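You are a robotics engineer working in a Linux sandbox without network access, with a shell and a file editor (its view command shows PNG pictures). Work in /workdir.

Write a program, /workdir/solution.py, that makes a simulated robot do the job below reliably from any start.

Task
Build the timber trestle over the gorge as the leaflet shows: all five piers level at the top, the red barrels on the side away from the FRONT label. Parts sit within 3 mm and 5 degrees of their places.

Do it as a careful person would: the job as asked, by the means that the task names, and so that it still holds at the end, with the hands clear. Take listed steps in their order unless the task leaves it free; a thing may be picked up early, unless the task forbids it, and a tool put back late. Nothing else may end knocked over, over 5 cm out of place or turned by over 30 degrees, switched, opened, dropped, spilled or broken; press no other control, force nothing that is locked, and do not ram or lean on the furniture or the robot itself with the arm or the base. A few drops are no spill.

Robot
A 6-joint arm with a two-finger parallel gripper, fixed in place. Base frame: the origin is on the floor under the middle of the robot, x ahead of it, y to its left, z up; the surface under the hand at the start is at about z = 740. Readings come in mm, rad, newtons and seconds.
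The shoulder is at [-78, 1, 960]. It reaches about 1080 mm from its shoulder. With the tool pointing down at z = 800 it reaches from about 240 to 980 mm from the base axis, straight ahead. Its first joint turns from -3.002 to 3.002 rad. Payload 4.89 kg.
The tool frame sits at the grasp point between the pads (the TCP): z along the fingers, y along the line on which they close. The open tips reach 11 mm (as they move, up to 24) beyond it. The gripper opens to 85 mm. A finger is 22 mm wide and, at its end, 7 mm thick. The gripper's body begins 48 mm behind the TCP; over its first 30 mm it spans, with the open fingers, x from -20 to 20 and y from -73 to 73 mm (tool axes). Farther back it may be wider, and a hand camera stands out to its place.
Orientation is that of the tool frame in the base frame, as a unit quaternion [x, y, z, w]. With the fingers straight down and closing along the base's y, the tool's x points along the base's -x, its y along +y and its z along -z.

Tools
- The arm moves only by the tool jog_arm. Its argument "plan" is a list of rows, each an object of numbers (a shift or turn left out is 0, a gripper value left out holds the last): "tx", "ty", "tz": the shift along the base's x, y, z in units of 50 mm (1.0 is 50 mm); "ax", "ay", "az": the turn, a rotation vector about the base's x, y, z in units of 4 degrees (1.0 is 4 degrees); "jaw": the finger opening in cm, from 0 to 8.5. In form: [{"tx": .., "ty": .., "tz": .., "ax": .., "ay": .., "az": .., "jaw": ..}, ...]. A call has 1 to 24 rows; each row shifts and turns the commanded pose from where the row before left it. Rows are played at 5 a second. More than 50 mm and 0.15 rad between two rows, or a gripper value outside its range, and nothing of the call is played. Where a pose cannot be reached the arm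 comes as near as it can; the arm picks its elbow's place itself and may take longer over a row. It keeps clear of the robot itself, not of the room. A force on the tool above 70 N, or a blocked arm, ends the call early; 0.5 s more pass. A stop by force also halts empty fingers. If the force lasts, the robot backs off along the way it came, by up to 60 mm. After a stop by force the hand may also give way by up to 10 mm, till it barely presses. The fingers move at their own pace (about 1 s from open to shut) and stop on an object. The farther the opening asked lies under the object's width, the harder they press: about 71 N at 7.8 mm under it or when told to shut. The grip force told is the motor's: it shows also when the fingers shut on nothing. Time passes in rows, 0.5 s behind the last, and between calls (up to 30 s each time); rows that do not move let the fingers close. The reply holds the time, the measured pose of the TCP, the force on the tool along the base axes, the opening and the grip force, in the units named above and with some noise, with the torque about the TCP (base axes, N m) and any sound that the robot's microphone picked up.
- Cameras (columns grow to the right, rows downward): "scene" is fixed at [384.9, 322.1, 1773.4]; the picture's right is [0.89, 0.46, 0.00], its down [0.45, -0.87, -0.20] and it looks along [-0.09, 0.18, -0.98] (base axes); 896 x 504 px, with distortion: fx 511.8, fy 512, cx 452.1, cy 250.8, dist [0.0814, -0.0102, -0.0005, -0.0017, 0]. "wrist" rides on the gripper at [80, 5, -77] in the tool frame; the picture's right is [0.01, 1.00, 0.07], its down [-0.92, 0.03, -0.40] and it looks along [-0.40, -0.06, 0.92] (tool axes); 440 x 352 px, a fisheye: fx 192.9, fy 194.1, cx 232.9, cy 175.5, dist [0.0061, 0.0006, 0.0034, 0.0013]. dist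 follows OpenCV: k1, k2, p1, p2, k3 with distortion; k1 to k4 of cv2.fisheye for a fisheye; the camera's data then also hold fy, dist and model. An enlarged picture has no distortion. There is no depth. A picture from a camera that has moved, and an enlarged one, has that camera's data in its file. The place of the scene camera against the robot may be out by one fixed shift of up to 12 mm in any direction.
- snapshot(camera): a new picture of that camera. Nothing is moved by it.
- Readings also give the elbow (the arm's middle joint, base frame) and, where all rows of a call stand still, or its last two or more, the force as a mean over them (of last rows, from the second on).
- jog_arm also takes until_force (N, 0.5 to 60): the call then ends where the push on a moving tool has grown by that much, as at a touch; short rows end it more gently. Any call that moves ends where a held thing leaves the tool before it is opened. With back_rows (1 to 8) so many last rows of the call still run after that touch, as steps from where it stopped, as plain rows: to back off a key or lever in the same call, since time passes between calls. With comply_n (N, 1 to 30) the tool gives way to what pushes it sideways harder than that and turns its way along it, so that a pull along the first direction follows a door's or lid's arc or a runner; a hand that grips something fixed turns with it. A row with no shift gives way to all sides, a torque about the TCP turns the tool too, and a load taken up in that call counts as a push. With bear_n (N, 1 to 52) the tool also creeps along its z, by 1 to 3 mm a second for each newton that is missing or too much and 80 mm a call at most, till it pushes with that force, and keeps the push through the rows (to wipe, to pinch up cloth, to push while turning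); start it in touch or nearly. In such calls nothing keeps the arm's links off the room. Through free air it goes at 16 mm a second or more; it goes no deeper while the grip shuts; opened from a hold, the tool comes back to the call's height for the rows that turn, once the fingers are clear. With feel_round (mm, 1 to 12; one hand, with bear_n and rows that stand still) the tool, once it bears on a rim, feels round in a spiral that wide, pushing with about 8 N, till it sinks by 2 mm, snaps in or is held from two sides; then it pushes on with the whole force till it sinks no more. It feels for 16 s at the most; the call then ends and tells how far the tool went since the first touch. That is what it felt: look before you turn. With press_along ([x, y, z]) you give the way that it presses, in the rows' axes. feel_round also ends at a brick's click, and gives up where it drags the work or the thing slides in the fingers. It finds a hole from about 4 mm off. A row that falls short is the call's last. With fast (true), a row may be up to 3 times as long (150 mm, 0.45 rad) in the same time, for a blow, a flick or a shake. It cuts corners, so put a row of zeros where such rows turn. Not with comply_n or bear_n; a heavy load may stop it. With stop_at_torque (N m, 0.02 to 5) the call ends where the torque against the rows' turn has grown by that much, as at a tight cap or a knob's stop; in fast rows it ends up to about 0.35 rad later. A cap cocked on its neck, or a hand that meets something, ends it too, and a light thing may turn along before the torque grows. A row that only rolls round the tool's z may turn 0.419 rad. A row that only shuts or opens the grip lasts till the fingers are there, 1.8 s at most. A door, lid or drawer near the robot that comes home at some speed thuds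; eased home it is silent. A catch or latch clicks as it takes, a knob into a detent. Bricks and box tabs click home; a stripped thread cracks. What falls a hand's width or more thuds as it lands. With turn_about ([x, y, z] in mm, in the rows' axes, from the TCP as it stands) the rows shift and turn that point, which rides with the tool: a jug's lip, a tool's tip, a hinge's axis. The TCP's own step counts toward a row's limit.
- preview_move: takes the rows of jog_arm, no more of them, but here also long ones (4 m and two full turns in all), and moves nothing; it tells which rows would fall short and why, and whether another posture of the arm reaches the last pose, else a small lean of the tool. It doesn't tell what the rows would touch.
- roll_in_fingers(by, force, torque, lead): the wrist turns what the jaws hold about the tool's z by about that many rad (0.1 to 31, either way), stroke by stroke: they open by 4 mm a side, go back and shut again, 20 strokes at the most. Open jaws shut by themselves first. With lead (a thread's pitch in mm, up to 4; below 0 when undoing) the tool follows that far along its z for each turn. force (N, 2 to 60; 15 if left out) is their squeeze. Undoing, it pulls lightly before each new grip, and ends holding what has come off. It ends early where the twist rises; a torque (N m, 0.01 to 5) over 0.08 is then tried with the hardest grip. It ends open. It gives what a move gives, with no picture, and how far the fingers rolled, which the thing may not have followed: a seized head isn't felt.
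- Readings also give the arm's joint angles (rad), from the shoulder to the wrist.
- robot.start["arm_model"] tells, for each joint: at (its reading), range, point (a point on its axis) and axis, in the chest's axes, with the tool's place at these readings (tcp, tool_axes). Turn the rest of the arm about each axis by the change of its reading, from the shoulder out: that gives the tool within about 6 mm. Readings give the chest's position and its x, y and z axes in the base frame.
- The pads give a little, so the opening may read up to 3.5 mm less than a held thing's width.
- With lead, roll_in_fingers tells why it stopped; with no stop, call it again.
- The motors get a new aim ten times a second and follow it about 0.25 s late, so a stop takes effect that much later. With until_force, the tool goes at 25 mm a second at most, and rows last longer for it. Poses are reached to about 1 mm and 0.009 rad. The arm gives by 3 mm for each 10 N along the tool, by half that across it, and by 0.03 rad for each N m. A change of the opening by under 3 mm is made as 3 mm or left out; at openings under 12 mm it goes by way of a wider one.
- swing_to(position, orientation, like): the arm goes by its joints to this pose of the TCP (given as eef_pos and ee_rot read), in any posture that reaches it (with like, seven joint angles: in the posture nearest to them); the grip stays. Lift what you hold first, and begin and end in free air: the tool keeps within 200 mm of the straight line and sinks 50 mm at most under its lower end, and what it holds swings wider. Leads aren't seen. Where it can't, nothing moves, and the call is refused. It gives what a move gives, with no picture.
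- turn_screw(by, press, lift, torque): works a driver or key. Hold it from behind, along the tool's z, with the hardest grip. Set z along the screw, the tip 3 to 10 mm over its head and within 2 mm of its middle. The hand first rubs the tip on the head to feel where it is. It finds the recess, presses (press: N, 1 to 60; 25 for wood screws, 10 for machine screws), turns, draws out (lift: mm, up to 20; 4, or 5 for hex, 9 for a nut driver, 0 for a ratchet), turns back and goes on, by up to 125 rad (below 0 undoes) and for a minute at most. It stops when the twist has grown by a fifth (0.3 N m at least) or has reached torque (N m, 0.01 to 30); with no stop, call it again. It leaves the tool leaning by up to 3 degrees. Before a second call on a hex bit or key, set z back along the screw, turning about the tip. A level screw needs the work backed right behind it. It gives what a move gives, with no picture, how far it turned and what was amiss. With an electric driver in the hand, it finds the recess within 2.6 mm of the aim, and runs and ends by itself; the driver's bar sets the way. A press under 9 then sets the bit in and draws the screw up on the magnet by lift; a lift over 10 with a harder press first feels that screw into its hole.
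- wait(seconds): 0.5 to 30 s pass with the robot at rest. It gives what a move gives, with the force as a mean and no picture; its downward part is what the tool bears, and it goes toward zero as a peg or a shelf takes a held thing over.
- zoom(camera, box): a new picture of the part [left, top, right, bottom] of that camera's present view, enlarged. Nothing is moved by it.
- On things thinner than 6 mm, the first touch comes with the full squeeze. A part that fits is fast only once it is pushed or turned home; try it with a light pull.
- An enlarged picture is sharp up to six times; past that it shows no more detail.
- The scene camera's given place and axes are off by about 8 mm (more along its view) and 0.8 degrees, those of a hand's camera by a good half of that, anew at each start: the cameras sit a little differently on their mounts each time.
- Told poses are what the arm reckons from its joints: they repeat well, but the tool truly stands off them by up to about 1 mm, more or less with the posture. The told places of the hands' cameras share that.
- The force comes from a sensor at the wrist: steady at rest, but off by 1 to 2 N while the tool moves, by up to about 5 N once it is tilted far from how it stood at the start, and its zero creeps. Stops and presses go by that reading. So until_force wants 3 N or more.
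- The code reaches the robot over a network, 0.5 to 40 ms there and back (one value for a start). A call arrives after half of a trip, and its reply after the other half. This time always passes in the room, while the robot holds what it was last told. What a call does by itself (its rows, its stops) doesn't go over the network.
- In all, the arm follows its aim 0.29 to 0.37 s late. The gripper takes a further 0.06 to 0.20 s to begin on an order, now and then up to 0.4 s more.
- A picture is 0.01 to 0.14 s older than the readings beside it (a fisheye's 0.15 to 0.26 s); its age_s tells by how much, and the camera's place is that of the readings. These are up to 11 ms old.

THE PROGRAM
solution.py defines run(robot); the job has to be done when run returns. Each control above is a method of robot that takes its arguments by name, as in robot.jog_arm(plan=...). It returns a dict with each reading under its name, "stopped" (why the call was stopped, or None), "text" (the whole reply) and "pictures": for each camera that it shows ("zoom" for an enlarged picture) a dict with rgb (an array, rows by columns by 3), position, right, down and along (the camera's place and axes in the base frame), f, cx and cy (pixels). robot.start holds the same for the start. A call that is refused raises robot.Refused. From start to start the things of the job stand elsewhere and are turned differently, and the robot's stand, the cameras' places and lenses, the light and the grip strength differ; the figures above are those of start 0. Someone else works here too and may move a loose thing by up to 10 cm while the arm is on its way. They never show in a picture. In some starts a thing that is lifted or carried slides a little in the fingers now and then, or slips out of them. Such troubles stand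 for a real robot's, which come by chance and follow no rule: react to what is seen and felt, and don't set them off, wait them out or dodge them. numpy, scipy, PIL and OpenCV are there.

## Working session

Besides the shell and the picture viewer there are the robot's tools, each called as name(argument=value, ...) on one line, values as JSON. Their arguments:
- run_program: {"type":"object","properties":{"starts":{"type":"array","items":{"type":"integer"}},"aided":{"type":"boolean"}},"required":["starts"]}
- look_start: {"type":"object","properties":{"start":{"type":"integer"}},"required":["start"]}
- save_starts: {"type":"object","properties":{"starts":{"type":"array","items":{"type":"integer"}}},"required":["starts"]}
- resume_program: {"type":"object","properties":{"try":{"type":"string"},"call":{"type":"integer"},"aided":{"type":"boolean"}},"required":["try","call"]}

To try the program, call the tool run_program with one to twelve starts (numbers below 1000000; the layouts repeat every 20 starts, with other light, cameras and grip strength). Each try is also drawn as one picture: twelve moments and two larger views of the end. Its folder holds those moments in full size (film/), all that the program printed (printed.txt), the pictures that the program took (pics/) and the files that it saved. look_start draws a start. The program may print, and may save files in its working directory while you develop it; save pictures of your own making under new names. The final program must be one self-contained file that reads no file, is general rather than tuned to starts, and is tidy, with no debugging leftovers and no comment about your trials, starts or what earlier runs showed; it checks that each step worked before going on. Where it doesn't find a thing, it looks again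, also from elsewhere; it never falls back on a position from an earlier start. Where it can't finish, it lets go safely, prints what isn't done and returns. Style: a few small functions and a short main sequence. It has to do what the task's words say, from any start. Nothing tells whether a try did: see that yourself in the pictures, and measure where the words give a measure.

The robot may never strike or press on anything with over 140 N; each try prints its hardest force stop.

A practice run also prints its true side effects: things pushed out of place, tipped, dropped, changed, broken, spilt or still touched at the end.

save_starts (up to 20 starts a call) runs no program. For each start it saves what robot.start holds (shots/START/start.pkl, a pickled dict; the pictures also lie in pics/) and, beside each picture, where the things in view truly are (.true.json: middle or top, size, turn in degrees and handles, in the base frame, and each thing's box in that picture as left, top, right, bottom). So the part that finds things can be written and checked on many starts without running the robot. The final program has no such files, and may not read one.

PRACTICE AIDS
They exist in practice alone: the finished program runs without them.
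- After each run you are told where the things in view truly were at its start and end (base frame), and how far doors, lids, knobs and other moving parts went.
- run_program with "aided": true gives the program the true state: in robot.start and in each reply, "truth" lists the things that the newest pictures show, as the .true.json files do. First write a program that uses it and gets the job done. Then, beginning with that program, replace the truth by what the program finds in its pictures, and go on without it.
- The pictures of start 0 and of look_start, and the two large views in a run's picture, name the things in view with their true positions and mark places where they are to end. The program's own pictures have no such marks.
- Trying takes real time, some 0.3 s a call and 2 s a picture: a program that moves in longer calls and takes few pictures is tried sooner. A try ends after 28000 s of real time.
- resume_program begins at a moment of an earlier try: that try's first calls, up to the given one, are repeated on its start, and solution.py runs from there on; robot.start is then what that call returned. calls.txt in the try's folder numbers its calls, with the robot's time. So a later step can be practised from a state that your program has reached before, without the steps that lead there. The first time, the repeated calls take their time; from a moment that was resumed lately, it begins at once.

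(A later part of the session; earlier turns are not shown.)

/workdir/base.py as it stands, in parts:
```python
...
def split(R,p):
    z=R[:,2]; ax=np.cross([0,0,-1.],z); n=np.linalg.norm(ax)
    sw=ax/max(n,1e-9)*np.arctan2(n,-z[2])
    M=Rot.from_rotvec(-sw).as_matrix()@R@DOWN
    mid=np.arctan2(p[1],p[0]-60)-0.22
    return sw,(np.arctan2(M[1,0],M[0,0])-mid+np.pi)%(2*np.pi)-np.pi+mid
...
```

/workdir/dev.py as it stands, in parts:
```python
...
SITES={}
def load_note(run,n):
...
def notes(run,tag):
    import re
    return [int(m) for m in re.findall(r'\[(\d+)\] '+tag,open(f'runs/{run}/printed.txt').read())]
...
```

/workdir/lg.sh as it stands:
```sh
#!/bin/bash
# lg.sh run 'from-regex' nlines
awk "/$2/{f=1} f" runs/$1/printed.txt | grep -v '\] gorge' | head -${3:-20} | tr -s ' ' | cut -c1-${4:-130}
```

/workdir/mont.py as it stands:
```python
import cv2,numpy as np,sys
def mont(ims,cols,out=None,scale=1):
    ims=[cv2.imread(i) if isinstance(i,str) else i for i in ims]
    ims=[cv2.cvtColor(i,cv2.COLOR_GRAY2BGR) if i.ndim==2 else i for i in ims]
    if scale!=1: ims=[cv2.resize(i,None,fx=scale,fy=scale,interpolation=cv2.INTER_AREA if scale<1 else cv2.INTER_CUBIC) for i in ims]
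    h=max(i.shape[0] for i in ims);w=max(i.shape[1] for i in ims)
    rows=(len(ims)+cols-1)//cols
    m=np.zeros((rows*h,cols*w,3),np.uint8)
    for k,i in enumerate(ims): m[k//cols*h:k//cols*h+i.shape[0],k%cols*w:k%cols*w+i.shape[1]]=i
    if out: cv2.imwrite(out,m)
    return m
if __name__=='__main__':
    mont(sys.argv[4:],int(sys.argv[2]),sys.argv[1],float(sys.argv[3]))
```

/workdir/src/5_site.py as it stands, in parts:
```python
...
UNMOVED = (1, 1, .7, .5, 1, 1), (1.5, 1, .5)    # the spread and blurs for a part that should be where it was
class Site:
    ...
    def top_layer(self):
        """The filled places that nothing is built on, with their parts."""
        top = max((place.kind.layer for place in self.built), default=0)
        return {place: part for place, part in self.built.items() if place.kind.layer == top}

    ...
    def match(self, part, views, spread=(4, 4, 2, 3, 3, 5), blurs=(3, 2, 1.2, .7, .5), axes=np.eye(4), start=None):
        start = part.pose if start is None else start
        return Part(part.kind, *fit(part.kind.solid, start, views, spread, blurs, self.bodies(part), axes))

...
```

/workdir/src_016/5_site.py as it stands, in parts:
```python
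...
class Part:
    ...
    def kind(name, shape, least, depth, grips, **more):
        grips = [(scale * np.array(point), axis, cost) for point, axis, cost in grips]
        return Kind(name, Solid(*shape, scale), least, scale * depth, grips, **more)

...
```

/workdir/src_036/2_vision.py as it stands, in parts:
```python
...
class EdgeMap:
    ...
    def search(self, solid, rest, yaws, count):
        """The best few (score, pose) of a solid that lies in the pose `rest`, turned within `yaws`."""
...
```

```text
truly, at the start (base frame, mm): shortest timber pier middle [780.0, 580.0, 779.0], turned 167.0 degrees; medium timber pier middle [229.0, 711.0, 792.0], turned -13.0 degrees; tallest timber pier middle [282.0, 693.0, 801.0], turned 167.0 degrees; tall timber pier middle [727.0, 598.0, 798.0], turned -13.0 degrees; short timber pier middle [173.0, 717.0, 784.0], turned 167.0 degrees; stone abutment middle [190.0, 490.0, 777.0], turned 126.0 degrees; long stringer middle [495.0, 549.0, 764.0], turned -14.0 degrees; track deck middle [206.0, 605.0, 764.0], turned 153.0 degrees; red water barrel middle [160.0, 556.0, 767.0], turned 169.0 degrees; stone abutment middle [620.0, 440.0, 780.0], turned 65.0 degrees; long stringer middle [469.0, 504.0, 764.0], turned 174.0 degrees; track deck middle [853.0, 610.0, 764.0], turned -105.0 degrees; red water barrel middle [758.0, 406.0, 767.0], turned 161.0 degrees
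truly, at the end (base frame, mm): shortest timber pier middle [402.0, 665.0, 832.0], turned 167.0 degrees; medium timber pier middle [454.0, 660.0, 824.0], turned -13.0 degrees; tallest timber pier middle [504.0, 642.0, 810.0], turned 167.0 degrees; tall timber pier middle [556.0, 637.0, 818.0], turned -13.0 degrees; short timber pier middle [605.0, 620.0, 827.0], turned 167.0 degrees; stone abutment middle [656.0, 608.0, 842.0], turned -13.0 degrees; long stringer middle [507.0, 657.0, 854.0], turned 167.0 degrees; track deck middle [425.0, 661.0, 862.0], turned -13.0 degrees; red water barrel middle [463.0, 696.0, 860.0], turned 169.0 degrees; stone abutment middle [352.0, 677.0, 842.0], turned 167.0 degrees; long stringer middle [501.0, 628.0, 854.0], turned 167.0 degrees; track deck middle [583.0, 626.0, 862.0], turned 167.0 degrees; red water barrel middle [564.0, 674.0, 860.0], turned 161.0 degrees
.9  0. ] -0.11
  hover: off [0.2 0.4]  down: off [-0.1  0.3  0.1] [-0.   0.2  0.2] [-0.7, -0.1, 5.6] 
  mimics 0.60 0.44 0.42 0.46 0.50
  [59] inspect n2 score 0.63 moved [1.2 0.3]
  [60] gorge n1 score 0.72 off [0.2 0.4 0.2] 0.02
  miss [0.8 0.2]
Next: the barrel
  call 548 t 975
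  plan: width 13.2 cost 0.0 at [ 0. -0.  3.] lean 0 -> 0, to place [0. 0.]
  [61] inspect n2 score 0.82 moved [1.2 0.1]
  width 13.2 of 13.2, force 18
  [62] held n1 1s score 0.58 slid [-0.8 -0.3  0.5] [-0.  -0.1 -0. ]
  [63] gorge n1 score 0.61 off [0.2 0.3 0. ] 0.02
  hover: off [0.2 0.2]  down: off [ 0.   0.3 -0.2] [ 0.1 -0.1 -0. ] [-0.2, -0.8, 5.8] 
  [64] inspect n2 score 0.73 moved [1.1 0.6]
  miss [1.1 0.6]
Next: the barrel
  call 574 t 1006
  plan: width 13.2 cost 0.0 at [ 0. -0.  3.] lean 0 -> 0, to place [0. 0.]
  [65] inspect n2 score 0.76 moved [1.7 0.2]
  width 13.2 of 13.2, force 18
  [66] held n1 1s score 0.57 slid [ 1.1 -0.1 -2.2] [-0.   0.3 -0. ]
  [67] gorge n1 score 0.55 off [-0.1  0.3  0.1] 0.01
  hover: off [-0.2  0. ]  down: off [0.5 0.5 0.4] [-0.   0.   0.2] [0.1, -0.3, 6.9] 
  [68] inspect n2 score 0.81 moved [0.7 0.2]
  miss [0.7 0.2]
  [69] survey 
  gorge in survey 0.62 [0.5 0.1]
missing [] []
The trestle is built.
















































































































































































































































































































































































































































































































































































































































































































































































































































































































































































































































































































































































































































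 BUILT 13 ['stringer: the fingers met something @295'] t 1053

start 68: the program ran to its end; ended at 920 s after 753 calls; force stops 0; side effects: none; picture: runs/039_start68/film.png
truly, at the start (base frame, mm): shortest timber pier middle [591.0, 608.0, 773.0], turned 173.0 degrees; medium timber pier middle [10.0, 683.0, 787.0], turned -7.0 degrees; tallest timber pier middle [67.0, 670.0, 796.0], turned 173.0 degrees; tall timber pier middle [535.0, 621.0, 793.0], turned -7.0 degrees; short timber pier middle [-48.0, 683.0, 779.0], turned 173.0 degrees; stone abutment middle [57.0, 507.0, 775.0], turned -44.0 degrees; long stringer middle [270.0, 553.0, 757.0], turned 168.0 degrees; track deck middle [-94.0, 760.0, 750.0], turned 85.0 degrees; red water barrel middle [-28.0, 541.0, 761.0], turned 63.0 degrees; stone abutment middle [655.0, 449.0, 775.0], turned -52.0 degrees; long stringer middle [295.0, 485.0, 757.0], turned -18.0 degrees; track deck middle [677.0, 599.0, 758.0], turned -121.0 degrees; red water barrel middle [587.0, 488.0, 761.0], turned -177.0 degrees
truly, at the end (base frame, mm): shortest timber pier middle [194.0, 655.0, 828.0], turned 173.0 degrees; medium timber pier middle [248.0, 656.0, 820.0], turned -7.0 degrees; tallest timber pier middle [300.0, 643.0, 805.0], turned 173.0 degrees; tall timber pier middle [355.0, 642.0, 814.0], turned -7.0 degrees; short timber pier middle [407.0, 630.0, 823.0], turned 173.0 degrees; stone abutment middle [140.0, 662.0, 838.0], turned 173.0 degrees; long stringer middle [299.0, 628.0, 851.0], turned -7.0 degrees; track deck middle [384.0, 633.0, 859.0], turned -7.0 degrees; red water barrel middle [252.0, 694.0, 858.0], turned 64.0 degrees; stone abutment middle [461.0,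 624.0, 838.0], turned -7.0 degrees; long stringer middle [303.0, 658.0, 851.0], turned 173.0 degrees; track deck middle [217.0, 653.0, 859.0], turned 173.0 degrees; red water barrel middle [359.0, 682.0, 858.0], turned -175.0 degrees
 ] [-0.3, -0.9, 4.4] 
  mimics 0.60 0.48 0.42 0.40 0.48
  [65] inspect n4 score 0.67 moved [0.6 0.1]
  [66] gorge n2 score 0.66 off [ 0.1  0.2 -0.3] -0.03
  miss [0.7 0.1]
Next: the barrel
  call 665 t 1139
  plan: width 13.7 cost 0.0 at [ 0. -0.  4.] lean 0 -> 0, to place [0. 0.]
  [67] inspect n2 score 0.81 moved [0.8 0.3]
  width 13.5 of 13.7, force 36
  [68] held n1 1s score 0.55 slid [ 0.2 -0.1 -0.1] [-0.  0.  0.]
  [69] gorge n1 score 0.42 off [-0.5  0.6  0.1] 0.05
  hover: off [ 0.1 -0.1]  down: off [0.  0.1 0.9] [ 0.4 -0.2  0.1] [-1.1, -1.8, 8.7] 
  [70] inspect n2 score 0.77 moved [0.5 0.1]
  miss [0.5 0.1]
Next: the barrel
  call 694 t 1173
  plan: width 13.7 cost 0.0 at [ 0. -0.  4.] lean 0 -> 0, to place [0. 0.]
  [71] inspect n2 score 0.69 moved [1.3 0.3]
  width 13.5 of 13.7, force 38
  [72] held n1 1s score 0.60 slid [ 0.5 -0.3 -0.4] [-0. -0. -0.]
  [73] gorge n1 score 0.43 off [0.3 0.7 0.1] -0.03
  hover: off [0.  0.3]  down: off [ 0.2  0.6 -0. ] [ 0.1 -0.1  0.1] [-0.5, -1.6, 6.6] 
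  [74] inspect n2 score 0.80 moved [0.8 0.1]
  miss [0.8 0.1]
  [75] survey 
  gorge in survey 0.64 [0.9 0. ]
missing [] []
The trestle is built.
















































































































































































































































































































































































































































































































































































































































































































































































































































































































































































































































































































































































































































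 BUILT 13 ['abutment: it is not where it was @131', 'abutment: it is not where it was @190', 'abutment: it is not where it was @250'] t 1228

start 70: the program ran to its end; ended at 709 s after 560 calls; force stops 0; side effects: none; picture: runs/039_start70/film.png
truly, at the start (base frame, mm): shortest timber pier middle [458.0, 789.0, 773.0], turned -174.0 degrees; medium timber pier middle [-136.0, 732.0, 787.0], turned 6.0 degrees; tallest timber pier middle [-77.0, 732.0, 796.0], turned -174.0 degrees; tall timber pier middle [399.0, 789.0, 793.0], turned 6.0 degrees; short timber pier middle [-193.0, 719.0, 779.0], turned -174.0 degrees; stone abutment middle [-45.0, 601.0, 775.0], turned -76.0 degrees; long stringer middle [164.0, 655.0, 757.0], turned 6.0 degrees; track deck middle [-187.0, 567.0, 758.0], turned 96.0 degrees; red water barrel middle [-130.0, 563.0, 760.0], turned -152.0 degrees; stone abutment middle [565.0, 638.0, 775.0], turned -88.0 degrees; long stringer middle [203.0, 601.0, 757.0], turned -6.0 degrees; track deck middle [478.0, 688.0, 758.0], turned -156.0 degrees; red water barrel middle [475.0, 606.0, 760.0], turned -51.0 degrees; plaster gorge middle [162.0, 757.0, 787.0], turned 6.0 degrees; trestle kit board middle [168.0, 699.0, 751.0], turned 6.0 degrees
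truly, at the end (base frame, mm): shortest timber pier middle [53.0, 746.0, 830.0], turned -174.0 degrees; medium timber pier middle [107.0, 759.0, 821.0], turned 6.0 degrees; tallest timber pier middle [162.0, 758.0, 806.0], turned -174.0 degrees; tall timber pier middle [216.0, 770.0, 815.0], turned 6.0 degrees; short timber pier middle [271.0, 769.0, 824.0], turned -174.0 degrees; stone abutment middle [-2.0, 740.0, 839.0], turned -174.0 degrees; long stringer middle [163.0, 742.0, 853.0], turned -174.0 degrees; track deck middle [247.0, 768.0, 860.0], turned 6.0 degrees; red water barrel middle [103.0, 797.0, 859.0], turned -149.0 degrees; stone abutment middle [325.0, 775.0, 839.0], turned 6.0 degrees; long stringer middle [161.0, 774.0, 853.0], turned -174.0 degrees; track deck middle [77.0, 749.0, 860.0], turned -174.0 degrees; red water barrel middle [211.0, 810.0, 859.0], turned -49.0 degrees
1]
  [54] gorge n2 score 0.67 off [-0.2 -0.5 -0.1] 0.08
  hover: off [-0.1  0.2]  down: off [ 0.4  0.7 -0.2] [ 0.2 -0.2  0. ] [-0.6, -0.4, 5.4] 
  mimics 0.41 0.36 0.37 0.33 0.35
  [55] inspect n4 score 0.54 moved [1.7 0.7]
  [56] gorge n2 score 0.80 off [ 0.3  0.2 -0. ] -0.03
  miss [1.5 0.7]
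Next: the barrel
  call 476 t 924
  plan: width 14.0 cost 0.0 at [ 0. -0.  4.] lean 0 -> 0, to place [0. 0.]
  [57] inspect n2 score 0.82 moved [0.7 0. ]
  width 13.9 of 14.0, force 20
  [58] held n1 1s score 0.60 slid [-0.1 -0.2 -0.2] [-0.   0.1  0. ]
  [59] gorge n1 score 0.53 off [-0.1  0.5  0. ] 0.03
  hover: off [0.2 0.2]  down: off [0.3 0.2 0.2] [ 0.  -0.2 -0. ] [-0.6, -0.4, 7.6] 
  [60] inspect n2 score 0.80 moved [1.3 0.3]
  miss [1.3 0.3]
Next: the barrel
  call 500 t 954
  plan: width 14.0 cost 0.0 at [ 0. -0.  4.] lean 0 -> 0, to place [0. 0.]
  [61] inspect n2 score 0.78 moved [0.8 0. ]
  width 13.9 of 14.0, force 20
  [62] held n1 1s score 0.59 slid [ 0.  -0.1 -0.1] [-0. -0.  0.]
  [63] gorge n1 score 0.54 off [0.2 0.1 0. ] -0.02
  hover: off [-0.2  0. ]  down: off [-0.1  0.2 -0.1] [0.  0.1 0.1] [-0.7, -0.2, 3.2] 
  [64] inspect n2 score 0.82 moved [0.4 0.3]
  miss [0.4 0.3]
  [65] survey 
  gorge in survey 0.64 [0.7 0.2]
missing [] []
The trestle is built.
















































































































































































































































































































































































































































































































































































































































































































































































































































































































































































































































































































































































































































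 BUILT 13 [] t 1001

start 71: the program ran to its end; ended at 742 s after 621 calls; force stops 0; side effects: none; picture: runs/039_start71/film.png
truly, at the start (base frame, mm): shortest timber pier middle [510.0, 660.0, 778.0], turned 179.0 degrees; medium timber pier middle [-84.0, 675.0, 793.0], turned -1.0 degrees; tallest timber pier middle [-25.0, 667.0, 802.0], turned 179.0 degrees; tall timber pier middle [451.0, 667.0, 799.0], turned -1.0 degrees; short timber pier middle [-142.0, 669.0, 784.0], turned 179.0 degrees; stone abutment middle [-26.0, 549.0, 780.0], turned 92.0 degrees; long stringer middle [211.0, 545.0, 763.0], turned 179.0 degrees; track deck middle [-156.0, 562.0, 763.0], turned -170.0 degrees; red water barrel middle [-109.0, 514.0, 766.0], turned 3.0 degrees; stone abutment middle [564.0, 680.0, 780.0], turned -8.0 degrees; long stringer middle [212.0, 512.0, 763.0], turned 179.0 degrees; track deck middle [503.0, 542.0, 763.0], turned -174.0 degrees; red water barrel middle [536.0, 487.0, 766.0], turned -118.0 degrees; trestle kit board middle [212.0, 606.0, 756.0], turned -1.0 degrees; plaster gorge middle [213.0, 664.0, 792.0], turned -1.0 degrees
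truly, at the end (base frame, mm): shortest timber pier middle [104.0, 666.0, 835.0], turned 179.0 degrees; medium timber pier middle [159.0, 672.0, 826.0], turned -1.0 degrees; tallest timber pier middle [213.0, 664.0, 811.0], turned 179.0 degrees; tall timber pier middle [268.0, 669.0, 820.0], turned -1.0 degrees; short timber pier middle [322.0, 662.0, 829.0], turned 179.0 degrees; stone abutment middle [377.0, 662.0, 845.0], turned -1.0 degrees; long stringer middle [212.0, 648.0, 858.0], turned 179.0 degrees; track deck middle [297.0, 663.0, 865.0], turned 179.0 degrees; red water barrel middle [159.0, 711.0, 864.0], turned 4.0 degrees; stone abutment middle [49.0, 667.0, 845.0], turned 179.0 degrees; long stringer middle [214.0, 679.0, 858.0], turned 179.0 degrees; track deck middle [128.0, 665.0, 865.0], turned 179.0 degrees; red water barrel middle [268.0, 709.0, 864.0], turned -118.0 degrees
.2] 0.08
  hover: off [-0.3 -0.3]  down: off [ 0.   0.3 -0.3] [-0.1  0.1  0.1] [-0.7, -0.2, 5.2] 
  mimics 0.67 0.59 0.46 0.48 0.57
  [59] inspect n4 score 0.72 moved [0.2 0.2]
  [60] gorge n2 score 0.81 off [ 0.4  0.6 -0.1] 0.07
  miss [0.6 0.1]
Next: the barrel
  call 534 t 992
  plan: width 13.9 cost 0.0 at [ 0. -0.  4.] lean 0 -> 0, to place [0. 0.]
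  [61] inspect n2 score 0.88 moved [0.2 0.2]
  width 14.1 of 13.9, force 18
  [62] held n1 1s score 0.58 slid [-0.   0.7 -0.8] [ 0.1 -0.  -0. ]
  [63] gorge n1 score 0.62 off [-0.5 -0.7 -0.1] 0.05
  hover: off [ 0.2 -0.4]  down: off [ 0.1 -0.4  0. ] [-0.1  0.2  0.3] [-0.1, -0.3, 6.8] 
  [64] inspect n2 score 0.84 moved [1.  0.4]
  miss [1.  0.4]
Next: the barrel
  call 563 t 1024
  plan: width 13.9 cost 0.0 at [ 0. -0.  4.] lean 0 -> 0, to place [0. 0.]
  [65] inspect n2 score 0.82 moved [0.5 0.1]
  width 14.1 of 13.9, force 18
  [66] held n1 1s score 0.57 slid [-0.4  0.6  0.2] [ 0.  0. -0.]
  [67] gorge n1 score 0.56 off [-0.6 -1.8 -0.1] 0.03
  hover: off [-0.4 -0.1]  down: off [-0.4  0.6 -1. ] [-0.  -0.4  0.1] [0.2, 0.0, 4.3] 
  [68] inspect n2 score 0.85 moved [0.6 0.3]
  miss [0.6 0.3]
  [69] survey 
  gorge in survey 0.66 [1.2 0.1]
missing [] []
The trestle is built.
















































































































































































































































































































































































































































































































































































































































































































































































































































































































































































































































































































































































































































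 BUILT 13 ['stringer: it is not where it was @333'] t 1075

start 73: the program ran to its end; ended at 689 s after 567 calls; force stops 0; side effects: none; picture: runs/039_start73/film.png
truly, at the start (base frame, mm): shortest timber pier middle [470.0, 757.0, 775.0], turned -168.0 degrees; medium timber pier middle [-93.0, 644.0, 789.0], turned 12.0 degrees; tallest timber pier middle [-36.0, 649.0, 798.0], turned -168.0 degrees; tall timber pier middle [413.0, 751.0, 794.0], turned 12.0 degrees; short timber pier middle [-146.0, 626.0, 781.0], turned -168.0 degrees; stone abutment middle [-179.0, 705.0, 777.0], turned -87.0 degrees; long stringer middle [190.0, 599.0, 760.0], turned -160.0 degrees; track deck middle [-77.0, 549.0, 760.0], turned -169.0 degrees; red water barrel middle [-100.0, 468.0, 763.0], turned -78.0 degrees; stone abutment middle [223.0, 515.0, 777.0], turned -12.0 degrees; long stringer middle [202.0, 549.0, 760.0], turned -164.0 degrees; track deck middle [592.0, 646.0, 760.0], turned 170.0 degrees; red water barrel middle [517.0, 600.0, 763.0], turned -169.0 degrees
truly, at the end (base frame, mm): shortest timber pier middle [86.0, 676.0, 829.0], turned -168.0 degrees; medium timber pier middle [137.0, 693.0, 821.0], turned 12.0 degrees; tallest timber pier middle [189.0, 698.0, 807.0], turned -168.0 degrees; tall timber pier middle [240.0, 714.0, 815.0], turned 12.0 degrees; short timber pier middle [292.0, 719.0, 824.0], turned -168.0 degrees; stone abutment middle [344.0, 730.0, 839.0], turned 12.0 degrees; long stringer middle [186.0, 713.0, 852.0], turned -168.0 degrees; track deck middle [109.0, 681.0, 859.0], turned -168.0 degrees; red water barrel middle [129.0, 730.0, 858.0], turned -78.0 degrees; stone abutment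 middle [35.0, 665.0, 839.0], turned -168.0 degrees; long stringer middle [193.0, 683.0, 852.0], turned -168.0 degrees; track deck middle [270.0, 715.0, 859.0], turned 12.0 degrees; red water barrel middle [232.0, 752.0, 858.0], turned -170.0 degrees
[54] gorge n2 score 0.76 off [-0.  -0.   0.3] -0.01
  hover: off [0.2 0.2]  down: off [ 0.   0.7 -0.1] [-0.1  0.  -0.2] [0.2, -2.1, 5.2] 
  mimics 0.43 0.33 0.30 0.30 0.30
  [55] inspect n4 score 0.61 moved [0.7 0.4]
  [56] gorge n2 score 0.71 off [-0.1  0.  -0.2] 0.03
  miss [0.7 0.4]
Next: the barrel
  call 472 t 868
  plan: width 13.5 cost 0.0 at [ 0. -0.  3.] lean 0 -> 0, to place [0. 0.]
  [57] inspect n2 score 0.85 moved [0.9 0. ]
  width 13.6 of 13.5, force 19
  [58] held n1 1s score 0.55 slid [ 0.5 -0.5 -1. ] [-0.1 -0.2 -0. ]
  [59] gorge n1 score 0.54 off [0.4 0.9 0. ] -0.02
  hover: off [-0.5 -0. ]  down: off [-0.2  0.5  0.7] [-0.  -0.1  0.1] [0.6, -1.8, 8.9] 
  [60] inspect n2 score 0.79 moved [0.6 0.2]
  miss [0.6 0.2]
Next: the barrel
  call 501 t 909
  plan: width 13.5 cost 0.0 at [ 0. -0.  3.] lean 0 -> 0, to place [0. 0.]
  [61] inspect n2 score 0.78 moved [0.2 0. ]
  width 13.6 of 13.5, force 20
  [62] held n1 1s score 0.55 slid [-0.  -0.2 -0. ] [ 0.   0.5 -0. ]
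  [63] gorge n1 score 0.55 off [-0.1  0.4  0. ] -0.00
  hover: off [0.5 0. ]  down: off [ 0.8  0.6 -0.5] [ 0.1 -0.1 -0.1] [-0.4, -1.6, 6.6] 
  [64] inspect n2 score 0.80 moved [0.7 0.3]
  miss [0.7 0.3]
  [65] survey 
  gorge in survey 0.56 [0.2 0. ]
missing [] []
The trestle is built.
















































































































































































































































































































































































































































































































































































































































































































































































































































































































































































































































































































































































































































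 BUILT 13 [] t 964
```

```bash
cd /workdir && sed -i "s/print('\\\\n' \* 1200, 'BUILT'/print(' ' * 2500, 'BUILT'/" src/8_main.py && tail -1 src/8_main.py; echo; ./lg.sh 039_start68 'Next: the abutment' 44 170; echo ======; ./lg.sh 039_start67 'Next: the stringer' 26 170; echo =====; ./lg.sh 039_start65 'Next: the barrel' 36 170
```

```text
    print(' ' * 2500, 'BUILT', len(site.built), TROUBLES, 't %.0f' % (time.time() - T0))  #DEV

Next: the abutment
 call 99 t 379
 plan: width 55.7 cost 0.0 at [ 0. 0. 10.] lean 0 -> 0, to place [0. 0.]
 [7] inspect n2 score 0.57 moved [0.7 0.1]
 width 55.4 of 55.7, force 38
 [8] held n2 4s score 0.70 slid [ 0. -0.3 0.2] [-0. 0.2 0. ]
 hover: off [-0.1 -0. ] down: off [0.1 0.1 0.3] [0.2 0.2 0.1] [0.3, 0.1, -0.2] 9: the force on
 [10] inspect n2 score 0.63 moved [0.9 0.2]
 miss [0.6 0.1]
Next: the abutment
 call 126 t 417
 plan: width 55.7 cost 0.0 at [ 0. 0. 10.] lean 0 -> 0, to place [0. 0.]
 [12] inspect n2 score 0.43 moved [1.4 0.3]
Trouble: it is not where it was
 [13] survey 
 gorge in survey 0.65 [0.9 0. ]
 [14] close [-161. 0. 117.]
missing [] [('abutment', [-185.0, -3.0, 64.0], 137, 0.38)]
Next: the abutment
 call 186 t 491
 [15] inspect n2 score 0.32 moved [1. 3.4]
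Trouble: it is not where it was
 [16] survey 
 gorge in survey 0.66 [0.1 0. ]
 [17] close [-161. 0. 117.]
missing [] [('abutment', [374.0, -151.0, 23.0], 0, 0.43)]
Next: the abutment
 call 245 t 564
 plan: width 24.9 cost 3.0 at [ 0. 15. 10.] lean 0 -> 0, to place [0. 0.]
 [18] inspect n2 score 0.43 moved [0.8 0.1]
Trouble: it is not where it was
 [19] survey 
 gorge in survey 0.62 [0.2 0. ]
 settle 2.3 -> 2.1 []
 settle 2.1 -> 2.0 []
 settle 2.8 -> 2.4 []
 settle 2.1 -> 2.1 []
 [20] close [-161. 0. 117.]
missing [] [('abutment', [375.0, -151.0, 23.0], 0, 0.39)]
Next: the abutment
 call 309 t 700
 plan: width 24.9 cost 3.0 at [ 0. -15. 10.] lean 0 -> 0, to place [0. 0.]
 settle 2.1 -> 2.1 []
 settle 2.2 -> 2.2 []
======
Next: the stringer
 call 278 t 614
 plan: width 9.3 cost 0.0 at [-78. 0. 2.] lean 0 -> 0, to place [0. 0.]
 mimics 0.82 0.82 0.68 0.82 0.82 0.81 0.67 0.82 0.81
 [37] inspect n8 score 0.81 moved [1. 0.3]
Trouble: the fingers met something
 [38] survey 
 gorge in survey 0.62 [0.9 0.1]
 settle 2.7 -> 2.5 []
 settle 2.4 -> 2.3 []
 [39] close [104. 1. 99.]
missing [] [('stringer', [57.0, -159.0, 6.0], 8, 0.71)]
Next: the stringer
 call 350 t 727
 plan: width 9.3 cost 0.0 at [-78. 0. 2.] lean 0 -> 0, to place [0. 0.]
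 settle 2.3 -> 2.3 []
 settle 2.2 -> 2.4 []
 settle 2.0 -> 2.0 []
 settle 2.6 -> 2.4 []
 settle 2.3 -> 2.4 []
 mimics 0.79 0.68 0.67 0.79 0.79 0.78 0.67 0.79 0.79
 [40] inspect n7 score 0.77 moved [0.8 0.1]
 settle 2.4 -> 2.3 []
 settle 2.6 -> 2.6 []
 width 9.2 of 9.3, force 18
 [41] held n3 2s score 0.79 slid [-0.3 -0.1 -0.3] [-0. -0. -0.]
=====
Next: the barrel
 call 536 t 974
 plan: width 13.8 cost 0.0 at [ 0. -0. 4.] lean 0 -> 0, to place [0. 0.]
 [60] inspect n2 score 0.85 moved [0.5 0.1]
 width 14.0 of 13.8, force 45
 [61] held n1 1s score 0.51 slid [-0. 0.3 -0.2] [-0. 0. 0.]
 hover: off [-0.2 0.1] down: off [-0.1 0.7 0. ] [-0.1 -0. 0.4] [-1.6, 0.2, 6.6] 
 [63] inspect n2 score 0.74 moved [0.7 0.2]
 miss [0.7 0.2]
Next: the barrel
 call 563 t 1007
 plan: width 13.8 cost 0.0 at [ 0. -0. 4.] lean 0 -> 0, to place [0. 0.]
 [64] inspect n2 score 0.67 moved [0.9 0.1]
 width 14.0 of 13.8, force 44
 [65] held n1 0s score 0.14 slid [-3.8 -0. 10.7] [ 0. -19.7 0. ]
 !! at [ 27. 45. 167.] 8.4 64.8 None
 [66] held n1 0s score 0.09 slid [ 1.4 0. 14.8] [-0. -1.8 -0. ]
Trouble: it has slid off the pads
 [67] survey 
 gorge in survey 0.58 [0.5 0. ]
 [68] close [ 185. -191. 35.]
missing [] [('barrel', [191.0, -191.0, 9.0], 0, 0.83)]
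Next: the barrel
 call 634 t 1070
 t0 0.77 +3.6/4 t180 0.62 -3.6/4 [69] sides -> 0
 plan: width 13.8 cost 0.0 at [ 0. -0. 4.] lean 0 -> 0, to place [0. 0.]
 [70] inspect n2 score 0.83 moved [0.5 0. ]
 width 13.6 of 13.8, force 48
 [71] held n1 0s score 0.11 slid [ 0.3 -0. 5.9] [ 0. 0.5 -0. ]
 !! at [ 26. 44. 167.] 8.4 12.4 None
 [72] held n1 0s score 0.11 slid [-2.5 0. 12.6] [ 0. -15.1 0. ]
Trouble: it has slid off the pads
 [73] survey 
 gorge in survey 0.59 [0.1 0. ]
 [74] close [ 185. -191. 34.]
missing [] [('barrel', [181.0, -192.0, 9.0], 0, 0.84)]
```

```bash
cd /workdir && cat dev.py sn.py | head -90
```

```text
import glob,pickle,json,time,sys
exec(''.join(open(f).read() for f in sorted(glob.glob('/workdir/src/[0-9]*.py'))))
from mont import mont
def scene_view(n):
    s=pickle.load(open(f'shots/{n}/start.pkl','rb')); p=dict(s['pictures']['scene'])
    K=np.array([[p['f'],0,p['cx']-.5],[0,p['fy'],p['cy']-.5],[0,0,1]])
    p['rgb']=cv2.undistort(p['rgb'],K,p['dist'])
    return View(p), json.load(open(f'shots/{n}/pics/000_scene.true.json'))['things'], s
def true_kit(t):
    g=lambda k:np.array([x for x in t if x['name'].startswith(k+' ')][0]['centre'],float)
    a,b=g('tallest'),g('shortest'); s=norm((b-a)[:2])/550
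    o=a+(b-a)*245/550
    return shift(o[0],o[1],a[2]-46.3*s)@turn(z=np.degrees(np.arctan2((b-a)[1],(b-a)[0]))),s
def unpack(ds,trim,opening=85):
    out=[]
    for d in ds:
        T=d['told']
        out.append(View(dict(rgb=d['rgb'],f=d['f'],cx=d['centre'][0]+.5,cy=d['centre'][1]+.5,right=T[:3,0],down=T[:3,1],along=T[:3,2],position=T[:3,3]),trim,[(hand_screen(d.get('opening',opening)),d['tool'])]))
    return out
def draw(view,items,k=1.5,gamma=.8,hand=False):
    im=cv2.resize(np.uint8(255*(view.rgb[:,:,::-1]/255)**gamma),None,fx=k,fy=k,interpolation=cv2.INTER_CUBIC)
    for i,(solid,pose) in enumerate(items):
        near=[apply(pose,solid.edges[view.outline(solid,pose,[x for j,x in enumerate(items) if j!=i]),0])]
        for p in (view.project(near[0])+.5)*k-.5: cv2.circle(im,tuple((p*16).round().astype(int)),12,[(0,0,255),(255,0,255),(0,255,255),(255,255,0)][i%4],-1,cv2.LINE_AA,4)
    if hand:
        m=cv2.resize(view.unhidden([]),None,fx=k,fy=k)
        cv2.drawContours(im,cv2.findContours(1-m,cv2.RETR_LIST,1)[0],-1,(0,255,0),1)
    return im
def load(n):
    D=pickle.load(open(f'data/s{n}.pkl','rb'))
    trim=D['trim'].copy(); V=unpack(D['cal'],trim); S=unpack(D['views'],trim)
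    P,s=fit(Solid(*gorge_shape(),step=4.),D['kit']@np.diag([D['scale']]*3+[1]),V+S,(5, 5, 5, .005, .005, 1, 1, 3, 3, 3, .4, .4, .4), (2,1.2, .7, .5))
    truth=[]
    for t in D['truth']:
        if 'centre' in t and not any(norm(np.subtract(t['centre'],u['centre']))<2 for u in truth): truth.append(t)
    return Site(shift(*P[:3,3])@turn(z=yaw_of(P)),norm(P[:3,0])),V,S,truth
def report(p,truth):
    nm=p.kind.name.split()
    c=[t for t in truth if all(w in t['name'].split() for w in nm)]
    t=min(c,key=lambda t:norm(p.middle-t['centre']))
    d=p.middle-t['centre']; tilt=np.degrees(np.arccos(np.clip(p.pose[2,2],-1,1)))
    per=360/len(p.kind.twins)
    dy=(np.degrees(np.arctan2(p.pose[1,0],p.pose[0,0]))-t['yaw']+per/2)%per-per/2
    return '%.2f d=%.0f yaw%+.0f tilt %.0f/%d'%(p.score,norm(d),dy,tilt,t['tilt'])

def stocked(n):
    kit,scale,ps=pickle.load(open(f'data/p{n}.pkl','rb')); site=Site(kit,scale)
    K={p.kind.name:p.kind for p in site.places}
    site.loose=[Part(K[nm],pose) for nm,pose in ps]
    site.loose=[site.settled(p) if p.kind.name=='stringer' else p for p in site.loose]
    return site
SITES={}
def load_note(run,n):
    D=pickle.load(open(f'runs/{run}/n{n:03d}.pkl','rb')); st=D['state']
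    if run not in SITES: SITES[run]=Site(st['kit'],st['scale'])
    site=SITES[run]; site.built={}; site.follow_gorge(st['gorge'])
    K={p.kind.name:p.kind for p in (*site.places,site.gorge)}
    site.loose=[Part(K[nm],p) for nm,p in st['loose']]
    site.built={site.places[i]:Part(site.places[i].kind,p) for i,p in st['built']}
    part=None
    if D['kind']:
        c=[p for p in (site.gorge,*site.parts()) if p.kind.name==D['kind']]
        part=min(c,key=lambda p:norm((p.pose-D['seen'])[:3,3])) if c else Part(K[D['kind']],D['seen'])
        if part is not site.gorge: part.pose=D['before']
    return unpack(D['views'],D['trim']),site,part,D
def notes(run,tag):
    import re
    return [int(m) for m in re.findall(r'\[(\d+)\] '+tag,open(f'runs/{run}/printed.txt').read())]
def stations_of(V,D):
    it=iter(V); return [[next(it) for _ in range(k)] for k in D['sizes']]

def stock(site,st):
    likely=site.recall(sum(st,[]))
    for kind in sorted(site.missing(), key=lambda kind: -len(kind.solid.edges)):
        site.accept([part for part in likely if part.kind is kind] + site.lying_parts(kind, st),sum(st,[]))
def desc(site,p): return '%s %s t%.0f %.2f'%(p.kind.name,apply(inv(site.kit),p.middle).round().astype(int),tilt_of(p.pose),p.score)

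def learn(run,upto):
    for n in notes(run,'inspect'):
        if n<upto:
            V,site,p,D=load_note(run,n); q=Part(p.kind,D['seen'])
            if p.kind.tint is None: p.kind.tint=np.median(q.tints(V,site.bodies(p)),0)
from dev import *
ims=[]
k=float(sys.argv[1]); run=None; al=False
for a in sys.argv[2:]:
    if a=='all': al=True; continue
    if '_' in a: run=a; continue
    V,site,part,D=load_note(run,int(a))
    for v in V:
```

```bash
cd /workdir && export OMP_NUM_THREADS=1 OPENBLAS_NUM_THREADS=1 && cat sn.py && ./lg.sh 039_start68 'call 309' 20 170 | grep -v settle; python3 sn.py 1 039_start68 12 18 21
```

```text
from dev import *
ims=[]
k=float(sys.argv[1]); run=None; al=False
for a in sys.argv[2:]:
    if a=='all': al=True; continue
    if '_' in a: run=a; continue
    V,site,part,D=load_note(run,int(a))
    for v in V:
        B=[(part.kind.solid,D['seen'])] if part else [p.body for p in site.parts()]
        if al and part: B+=[p.body for p in site.parts() if p is not part]
        im=draw(v,B,k); cv2.putText(im,a,(5,20),0,.7,(0,255,0),2); ims.append(im)
mont(ims,min(len(ims),int(2000/440/k)),'v/a.png')
 call 309 t 700
 plan: width 24.9 cost 3.0 at [ 0. -15. 10.] lean 0 -> 0, to place [0. 0.]
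 [21] inspect n2 score 0.51 moved [0.8 0.2]
 width 24.8 of 24.9, force 39
 [22] held n2 3s score 0.64 slid [-0.1 0. 0.2] [-0.1 0.2 0.1]
 hover: off [0.4 0.6] down: off [-0.1 0.4 0.1] [-0.2 -0. 0.2] [0.0, -0.3, 4.8] 
 [24] inspect n2 score 0.46 moved [0.3 0.4]
 miss [0.5 0.5]
Next: the medium pier
 call 344 t 750
 plan: width 7.7 cost 0.0 at [ 0. -0. 52.] lean 0 -> 0, to place [0. 0.]
 [26] inspect n2 score 0.47 moved [0.2 0.5]
 width 7.6 of 7.7, force 68
 [27] held n2 2s score 0.50 slid [-0.7 0.1 -0.1] [-0.1 -0.1 -0.1]
 hover: off [-0.2 -0.4] down: off [ 0. 0.6 -0.1] [ 0.1 -0.1 -0.1] [-0.8, -0.9, 3.5] 
 [29] inspect n2 score 0.34 moved [1.4 0.4]
 miss [1.2 0.4]
Next: the tall pier
```

View /workdir/v/a.png

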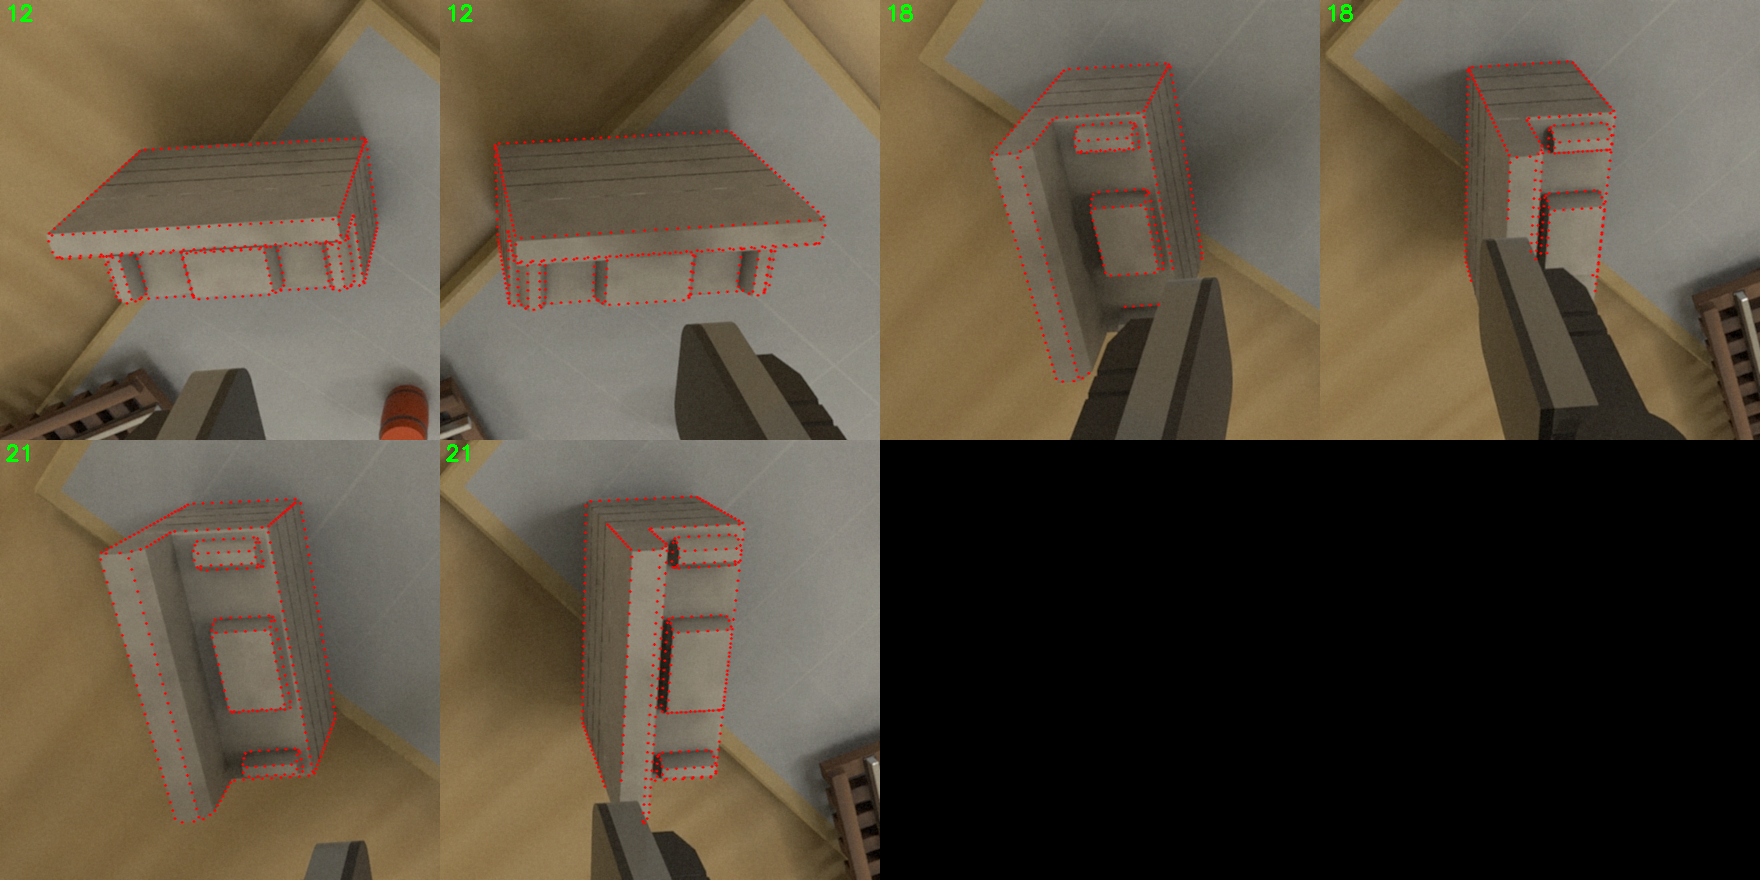

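```bash
cd /workdir && cat > t41.py <<'E'
import re,glob,collections,numpy as np
for f in sorted(glob.glob('runs/03[0-9]_*/printed.txt'))+sorted(glob.glob('runs/04*/printed.txt')):
    t=open(f).read()
    sup=re.findall(r'gorge support ([\d.]+)',t)
    if not sup: continue
    cur=None; ok=collections.defaultdict(list); bad=[]; held=[]; g=[]
    L=t.split('\n')
    for i,l in enumerate(L):
        if m:=re.match(r'Next: the (.*)',l): cur=m[1].split()[-1]
        if m:=re.search(r'inspect n\d+ score ([\d.]+) moved \[ ?([\d.]+) +([\d.]+)',l):
            if 'not where' in L[i+1]: bad.append('%s %s(%s,%s)'%(cur[:3],m[1],m[2],m[3]))
            else: ok[cur].append(float(m[1]))
        if m:=re.search(r'held n\d+ \d+s score ([\d.]+)',l): held.append(float(m[1]))
        if m:=re.search(r'\] gorge n\d+ score ([\d.]+)',l):
            if cur!='barrel': g.append(float(m[1]))
    gs=re.findall(r'gorge in survey ([\d.]+)',t)
    if len(ok)<5: continue
    print(f.split('/')[1][:3],f.split('/')[1][9:],'%.2f'%float(sup[-1]),gs[0],'g%.2f'%min(g),' '.join('%s %.2f'%(k[:3],min(v)) for k,v in ok.items()),'h%.2f'%min(h for h in held if h>.3),bad)
E
python3 t41.py
```

```text
031 46 0.71 0.64 g0.61 pie 0.43 abu 0.46 str 0.69 dec 0.55 bar 0.80 h0.48 ['abu 0.02(1.3,1.8)']
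031 48 0.73 0.64 g0.62 pie 0.52 abu 0.55 str 0.78 dec 0.62 bar 0.78 h0.31 ['dec 0.42(0.8,0.7)']
031 50 0.71 0.60 g0.61 pie 0.48 abu 0.59 str 0.72 dec 0.71 bar 0.81 h0.53 ['str 0.52(10.9,0.7)']
031 51 0.71 0.63 g0.61 pie 0.48 abu 0.55 str 0.76 dec 0.69 bar 0.76 h0.51 []
031 53 0.64 0.59 g0.56 pie 0.43 abu 0.53 str 0.72 dec 0.62 bar 0.79 h0.48 []
036 54 0.68 0.64 g0.57 pie 0.41 abu 0.49 str 0.74 dec 0.67 bar 0.80 h0.51 []
036 55 0.68 0.60 g0.57 pie 0.53 abu 0.59 str 0.76 dec 0.67 bar 0.75 h0.59 []
036 56 0.69 0.60 g0.58 pie 0.44 abu 0.56 str 0.69 dec 0.60 bar 0.72 h0.46 ['abu 0.33(7.4,0.3)', 'abu 0.40(7.3,3.3)']
036 57 0.71 0.64 g0.61 pie 0.47 abu 0.58 str 0.71 dec 0.69 bar 0.77 h0.55 []
036 59 0.71 0.57 g0.57 pie 0.40 abu 0.56 str 0.69 dec 0.67 bar 0.77 h0.55 []
036 61 0.70 0.61 g0.51 pie 0.43 abu 0.54 str 0.73 dec 0.65 bar 0.78 h0.54 []
036 69 0.67 0.55 g0.15 pie 0.35 abu 0.52 str 0.67 dec 0.63 bar 0.74 h0.31 []
038 58 0.67 0.62 g0.53 pie 0.35 abu 0.49 str 0.58 dec 0.67 bar 0.62 h0.48 ['abu 0.42(0.3,0.4)']
038 62 0.68 0.59 g0.57 pie 0.41 abu 0.49 str 0.72 dec 0.63 bar 0.75 h0.50 []
038 69 0.67 0.59 g0.59 pie 0.39 abu 0.45 str 0.71 dec 0.61 bar 0.80 h0.48 []
038 72 0.67 0.58 g0.56 pie 0.38 abu 0.51 str 0.68 dec 0.63 bar 0.69 h0.47 []
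039 60 0.61 0.51 g0.47 pie 0.35 abu 0.52 str 0.78 dec 0.55 bar 0.77 h0.47 []
039 63 0.71 0.57 g0.55 pie 0.43 abu 0.50 str 0.75 dec 0.67 bar 0.78 h0.55 []
039 64 0.70 0.62 g0.55 pie 0.45 abu 0.51 str 0.73 dec 0.66 bar 0.74 h0.54 []
039 65 0.70 0.60 g0.59 pie 0.44 abu 0.52 str 0.57 dec 0.68 bar 0.67 h0.51 []
039 66 0.70 0.65 g0.61 pie 0.49 abu 0.48 str 0.67 dec 0.66 bar 0.74 h0.58 []
039 67 0.70 0.63 g0.59 pie 0.44 abu 0.59 str 0.77 dec 0.63 bar 0.73 h0.57 []
039 68 0.66 0.63 g0.50 pie 0.34 abu 0.46 str 0.71 dec 0.65 bar 0.69 h0.47 ['abu 0.43(1.4,0.3)', 'abu 0.32(1.,3.4)', 'abu 0.43(0.8,0.1)']
039 70 0.67 0.61 g0.62 pie 0.51 abu 0.59 str 0.71 dec 0.54 bar 0.78 h0.59 []
039 71 0.70 0.67 g0.53 pie 0.46 abu 0.59 str 0.71 dec 0.70 bar 0.82 h0.55 ['str 0.10(9.9,0.3)']
039 73 0.65 0.57 g0.54 pie 0.41 abu 0.54 str 0.71 dec 0.61 bar 0.78 h0.43 []
```

```bash
cd /workdir && export OMP_NUM_THREADS=1 OPENBLAS_NUM_THREADS=1 && cat > t42.py <<'E'
from dev import *
for run in sys.argv[1:]:
    ns=notes(run,'survey')
    # the state after the first survey
    for n in ns:
        V,site,_,D=load_note(run,n)
        if n==ns[0]: _,site,_,_=load_note(run,n+1)
        out=collections=dict()
        for p in (*site.loose,*site.top_layer().values()):
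            s=site.match(p,V,*UNMOVED)
            out.setdefault(p.kind.name.split()[-1][:3]+('' if p in site.loose else 'B'),[]).append('%.2f'%s.score)
        print(run,n,' '.join(k+' '+','.join(x[1:] for x in v) for k,v in out.items()),flush=True)
    SITES.clear()
E
(python3 t42.py 039_start60 039_start68 039_start73 039_start64 > o1.txt &  python3 t42.py 038_start58 038_start69 038_start72 039_start66 > o2.txt; wait); cat o1.txt o2.txt; grep -h "^missing" runs/039_*/printed.txt | grep -o "'abutment', [^)]*)" | sed 's/.*, //' | sort | tr '\n' ' '
```

```text
039_start60 1 pie .41,.38,.37,.37,.36 dec .60,.60 str .67,.65 abu .52,.51 bar .77,.71
039_start60 68 decB .52,.47 barB .68,.62
039_start68 1 pie .42,.39,.40,.36,.34 dec .61,.47 str .64,.62 abu .58,.43 bar .80,.80
039_start68 13 pie .39,.34,.40,.38 dec .63,.46 str .63,.62 bar .76,.76 pieB .34 abuB .55
039_start68 16 bar .78,.77 str .64,.62 dec .61,.48 pie .35,.40,.38,.39 pieB .34 abuB .54
039_start68 19 bar .77,.77 str .60,.63 dec .60,.42 pie .37,.39,.34,.32 pieB .33 abuB .52
039_start68 75 decB .57,.58 barB .73,.71
039_start73 1 pie .45,.43,.40,.40,.39 dec .64,.62 str .68,.67 abu .58,.47 bar .84,.78
039_start73 65 decB .53,.51 barB .74,.75
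039_start64 1 pie .48,.45,.45,.41,.41 dec .64,.59 str .63,.62 abu .64,.48 bar .81,.75
039_start64 65 decB .57,.55 barB .82,.79
038_start58 1 pie .41,.42,.41,.38,.36 dec .67,.60 str .58,.42 abu .48,.57 bar .77,.74
038_start58 3 pie .41,.41,.42,.44,.40 dec .64,.62 str .61,.37 abu .53,.58 bar .67,.77
038_start58 14 bar .71,.66 dec .61,.58 str .59,.59 abu .47 pie .37,.40,.40,.36 pieB .38
038_start58 23 bar .61,.74 dec .69,.57 str .50,.61 pie .13,.43,.37,.38 pieB .37 abuB .52,.46
038_start58 80 decB .55,.60 barB .75,.72
038_start69 1 pie .45,.43,.43,.38,.38 dec .66,.60 str .69,.66 abu .60,.53 bar .85,.78
038_start69 39 dec .67,.62 str .61,.62 bar .83,.79 pieB .41,.39,.36,.31,.41 abuB .46,.41
038_start69 72 decB .57,.55 barB .76,.77
038_start72 1 pie .45,.43,.39,.38,.36 dec .62,.60 str .58,.59 abu .57,.49 bar .84,.76
038_start72 69 decB .54,.55 barB .76,.72
039_start66 1 pie .49,.49,.45,.42,.44 dec .72,.61 str .71,.65 abu .63,.61 bar .83,.79
039_start66 65 decB .57,.56 barB .81,.74
0.38) 0.39) 0.43) 0.43) 0.46) 0.48) 0.48) 0.51) 0.53) 0.53) 0.53) 0.53) 0.55) 0.57) 0.57) 0.58) 0.58) 0.58) 0.58) 0.59) 0.63) 0.63) 0.64) 
```

```bash
cd /workdir && export OMP_NUM_THREADS=1 OPENBLAS_NUM_THREADS=1 && python3 sn.py 1 039_start65 65 66 71 77
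```

```text
(no output)
```

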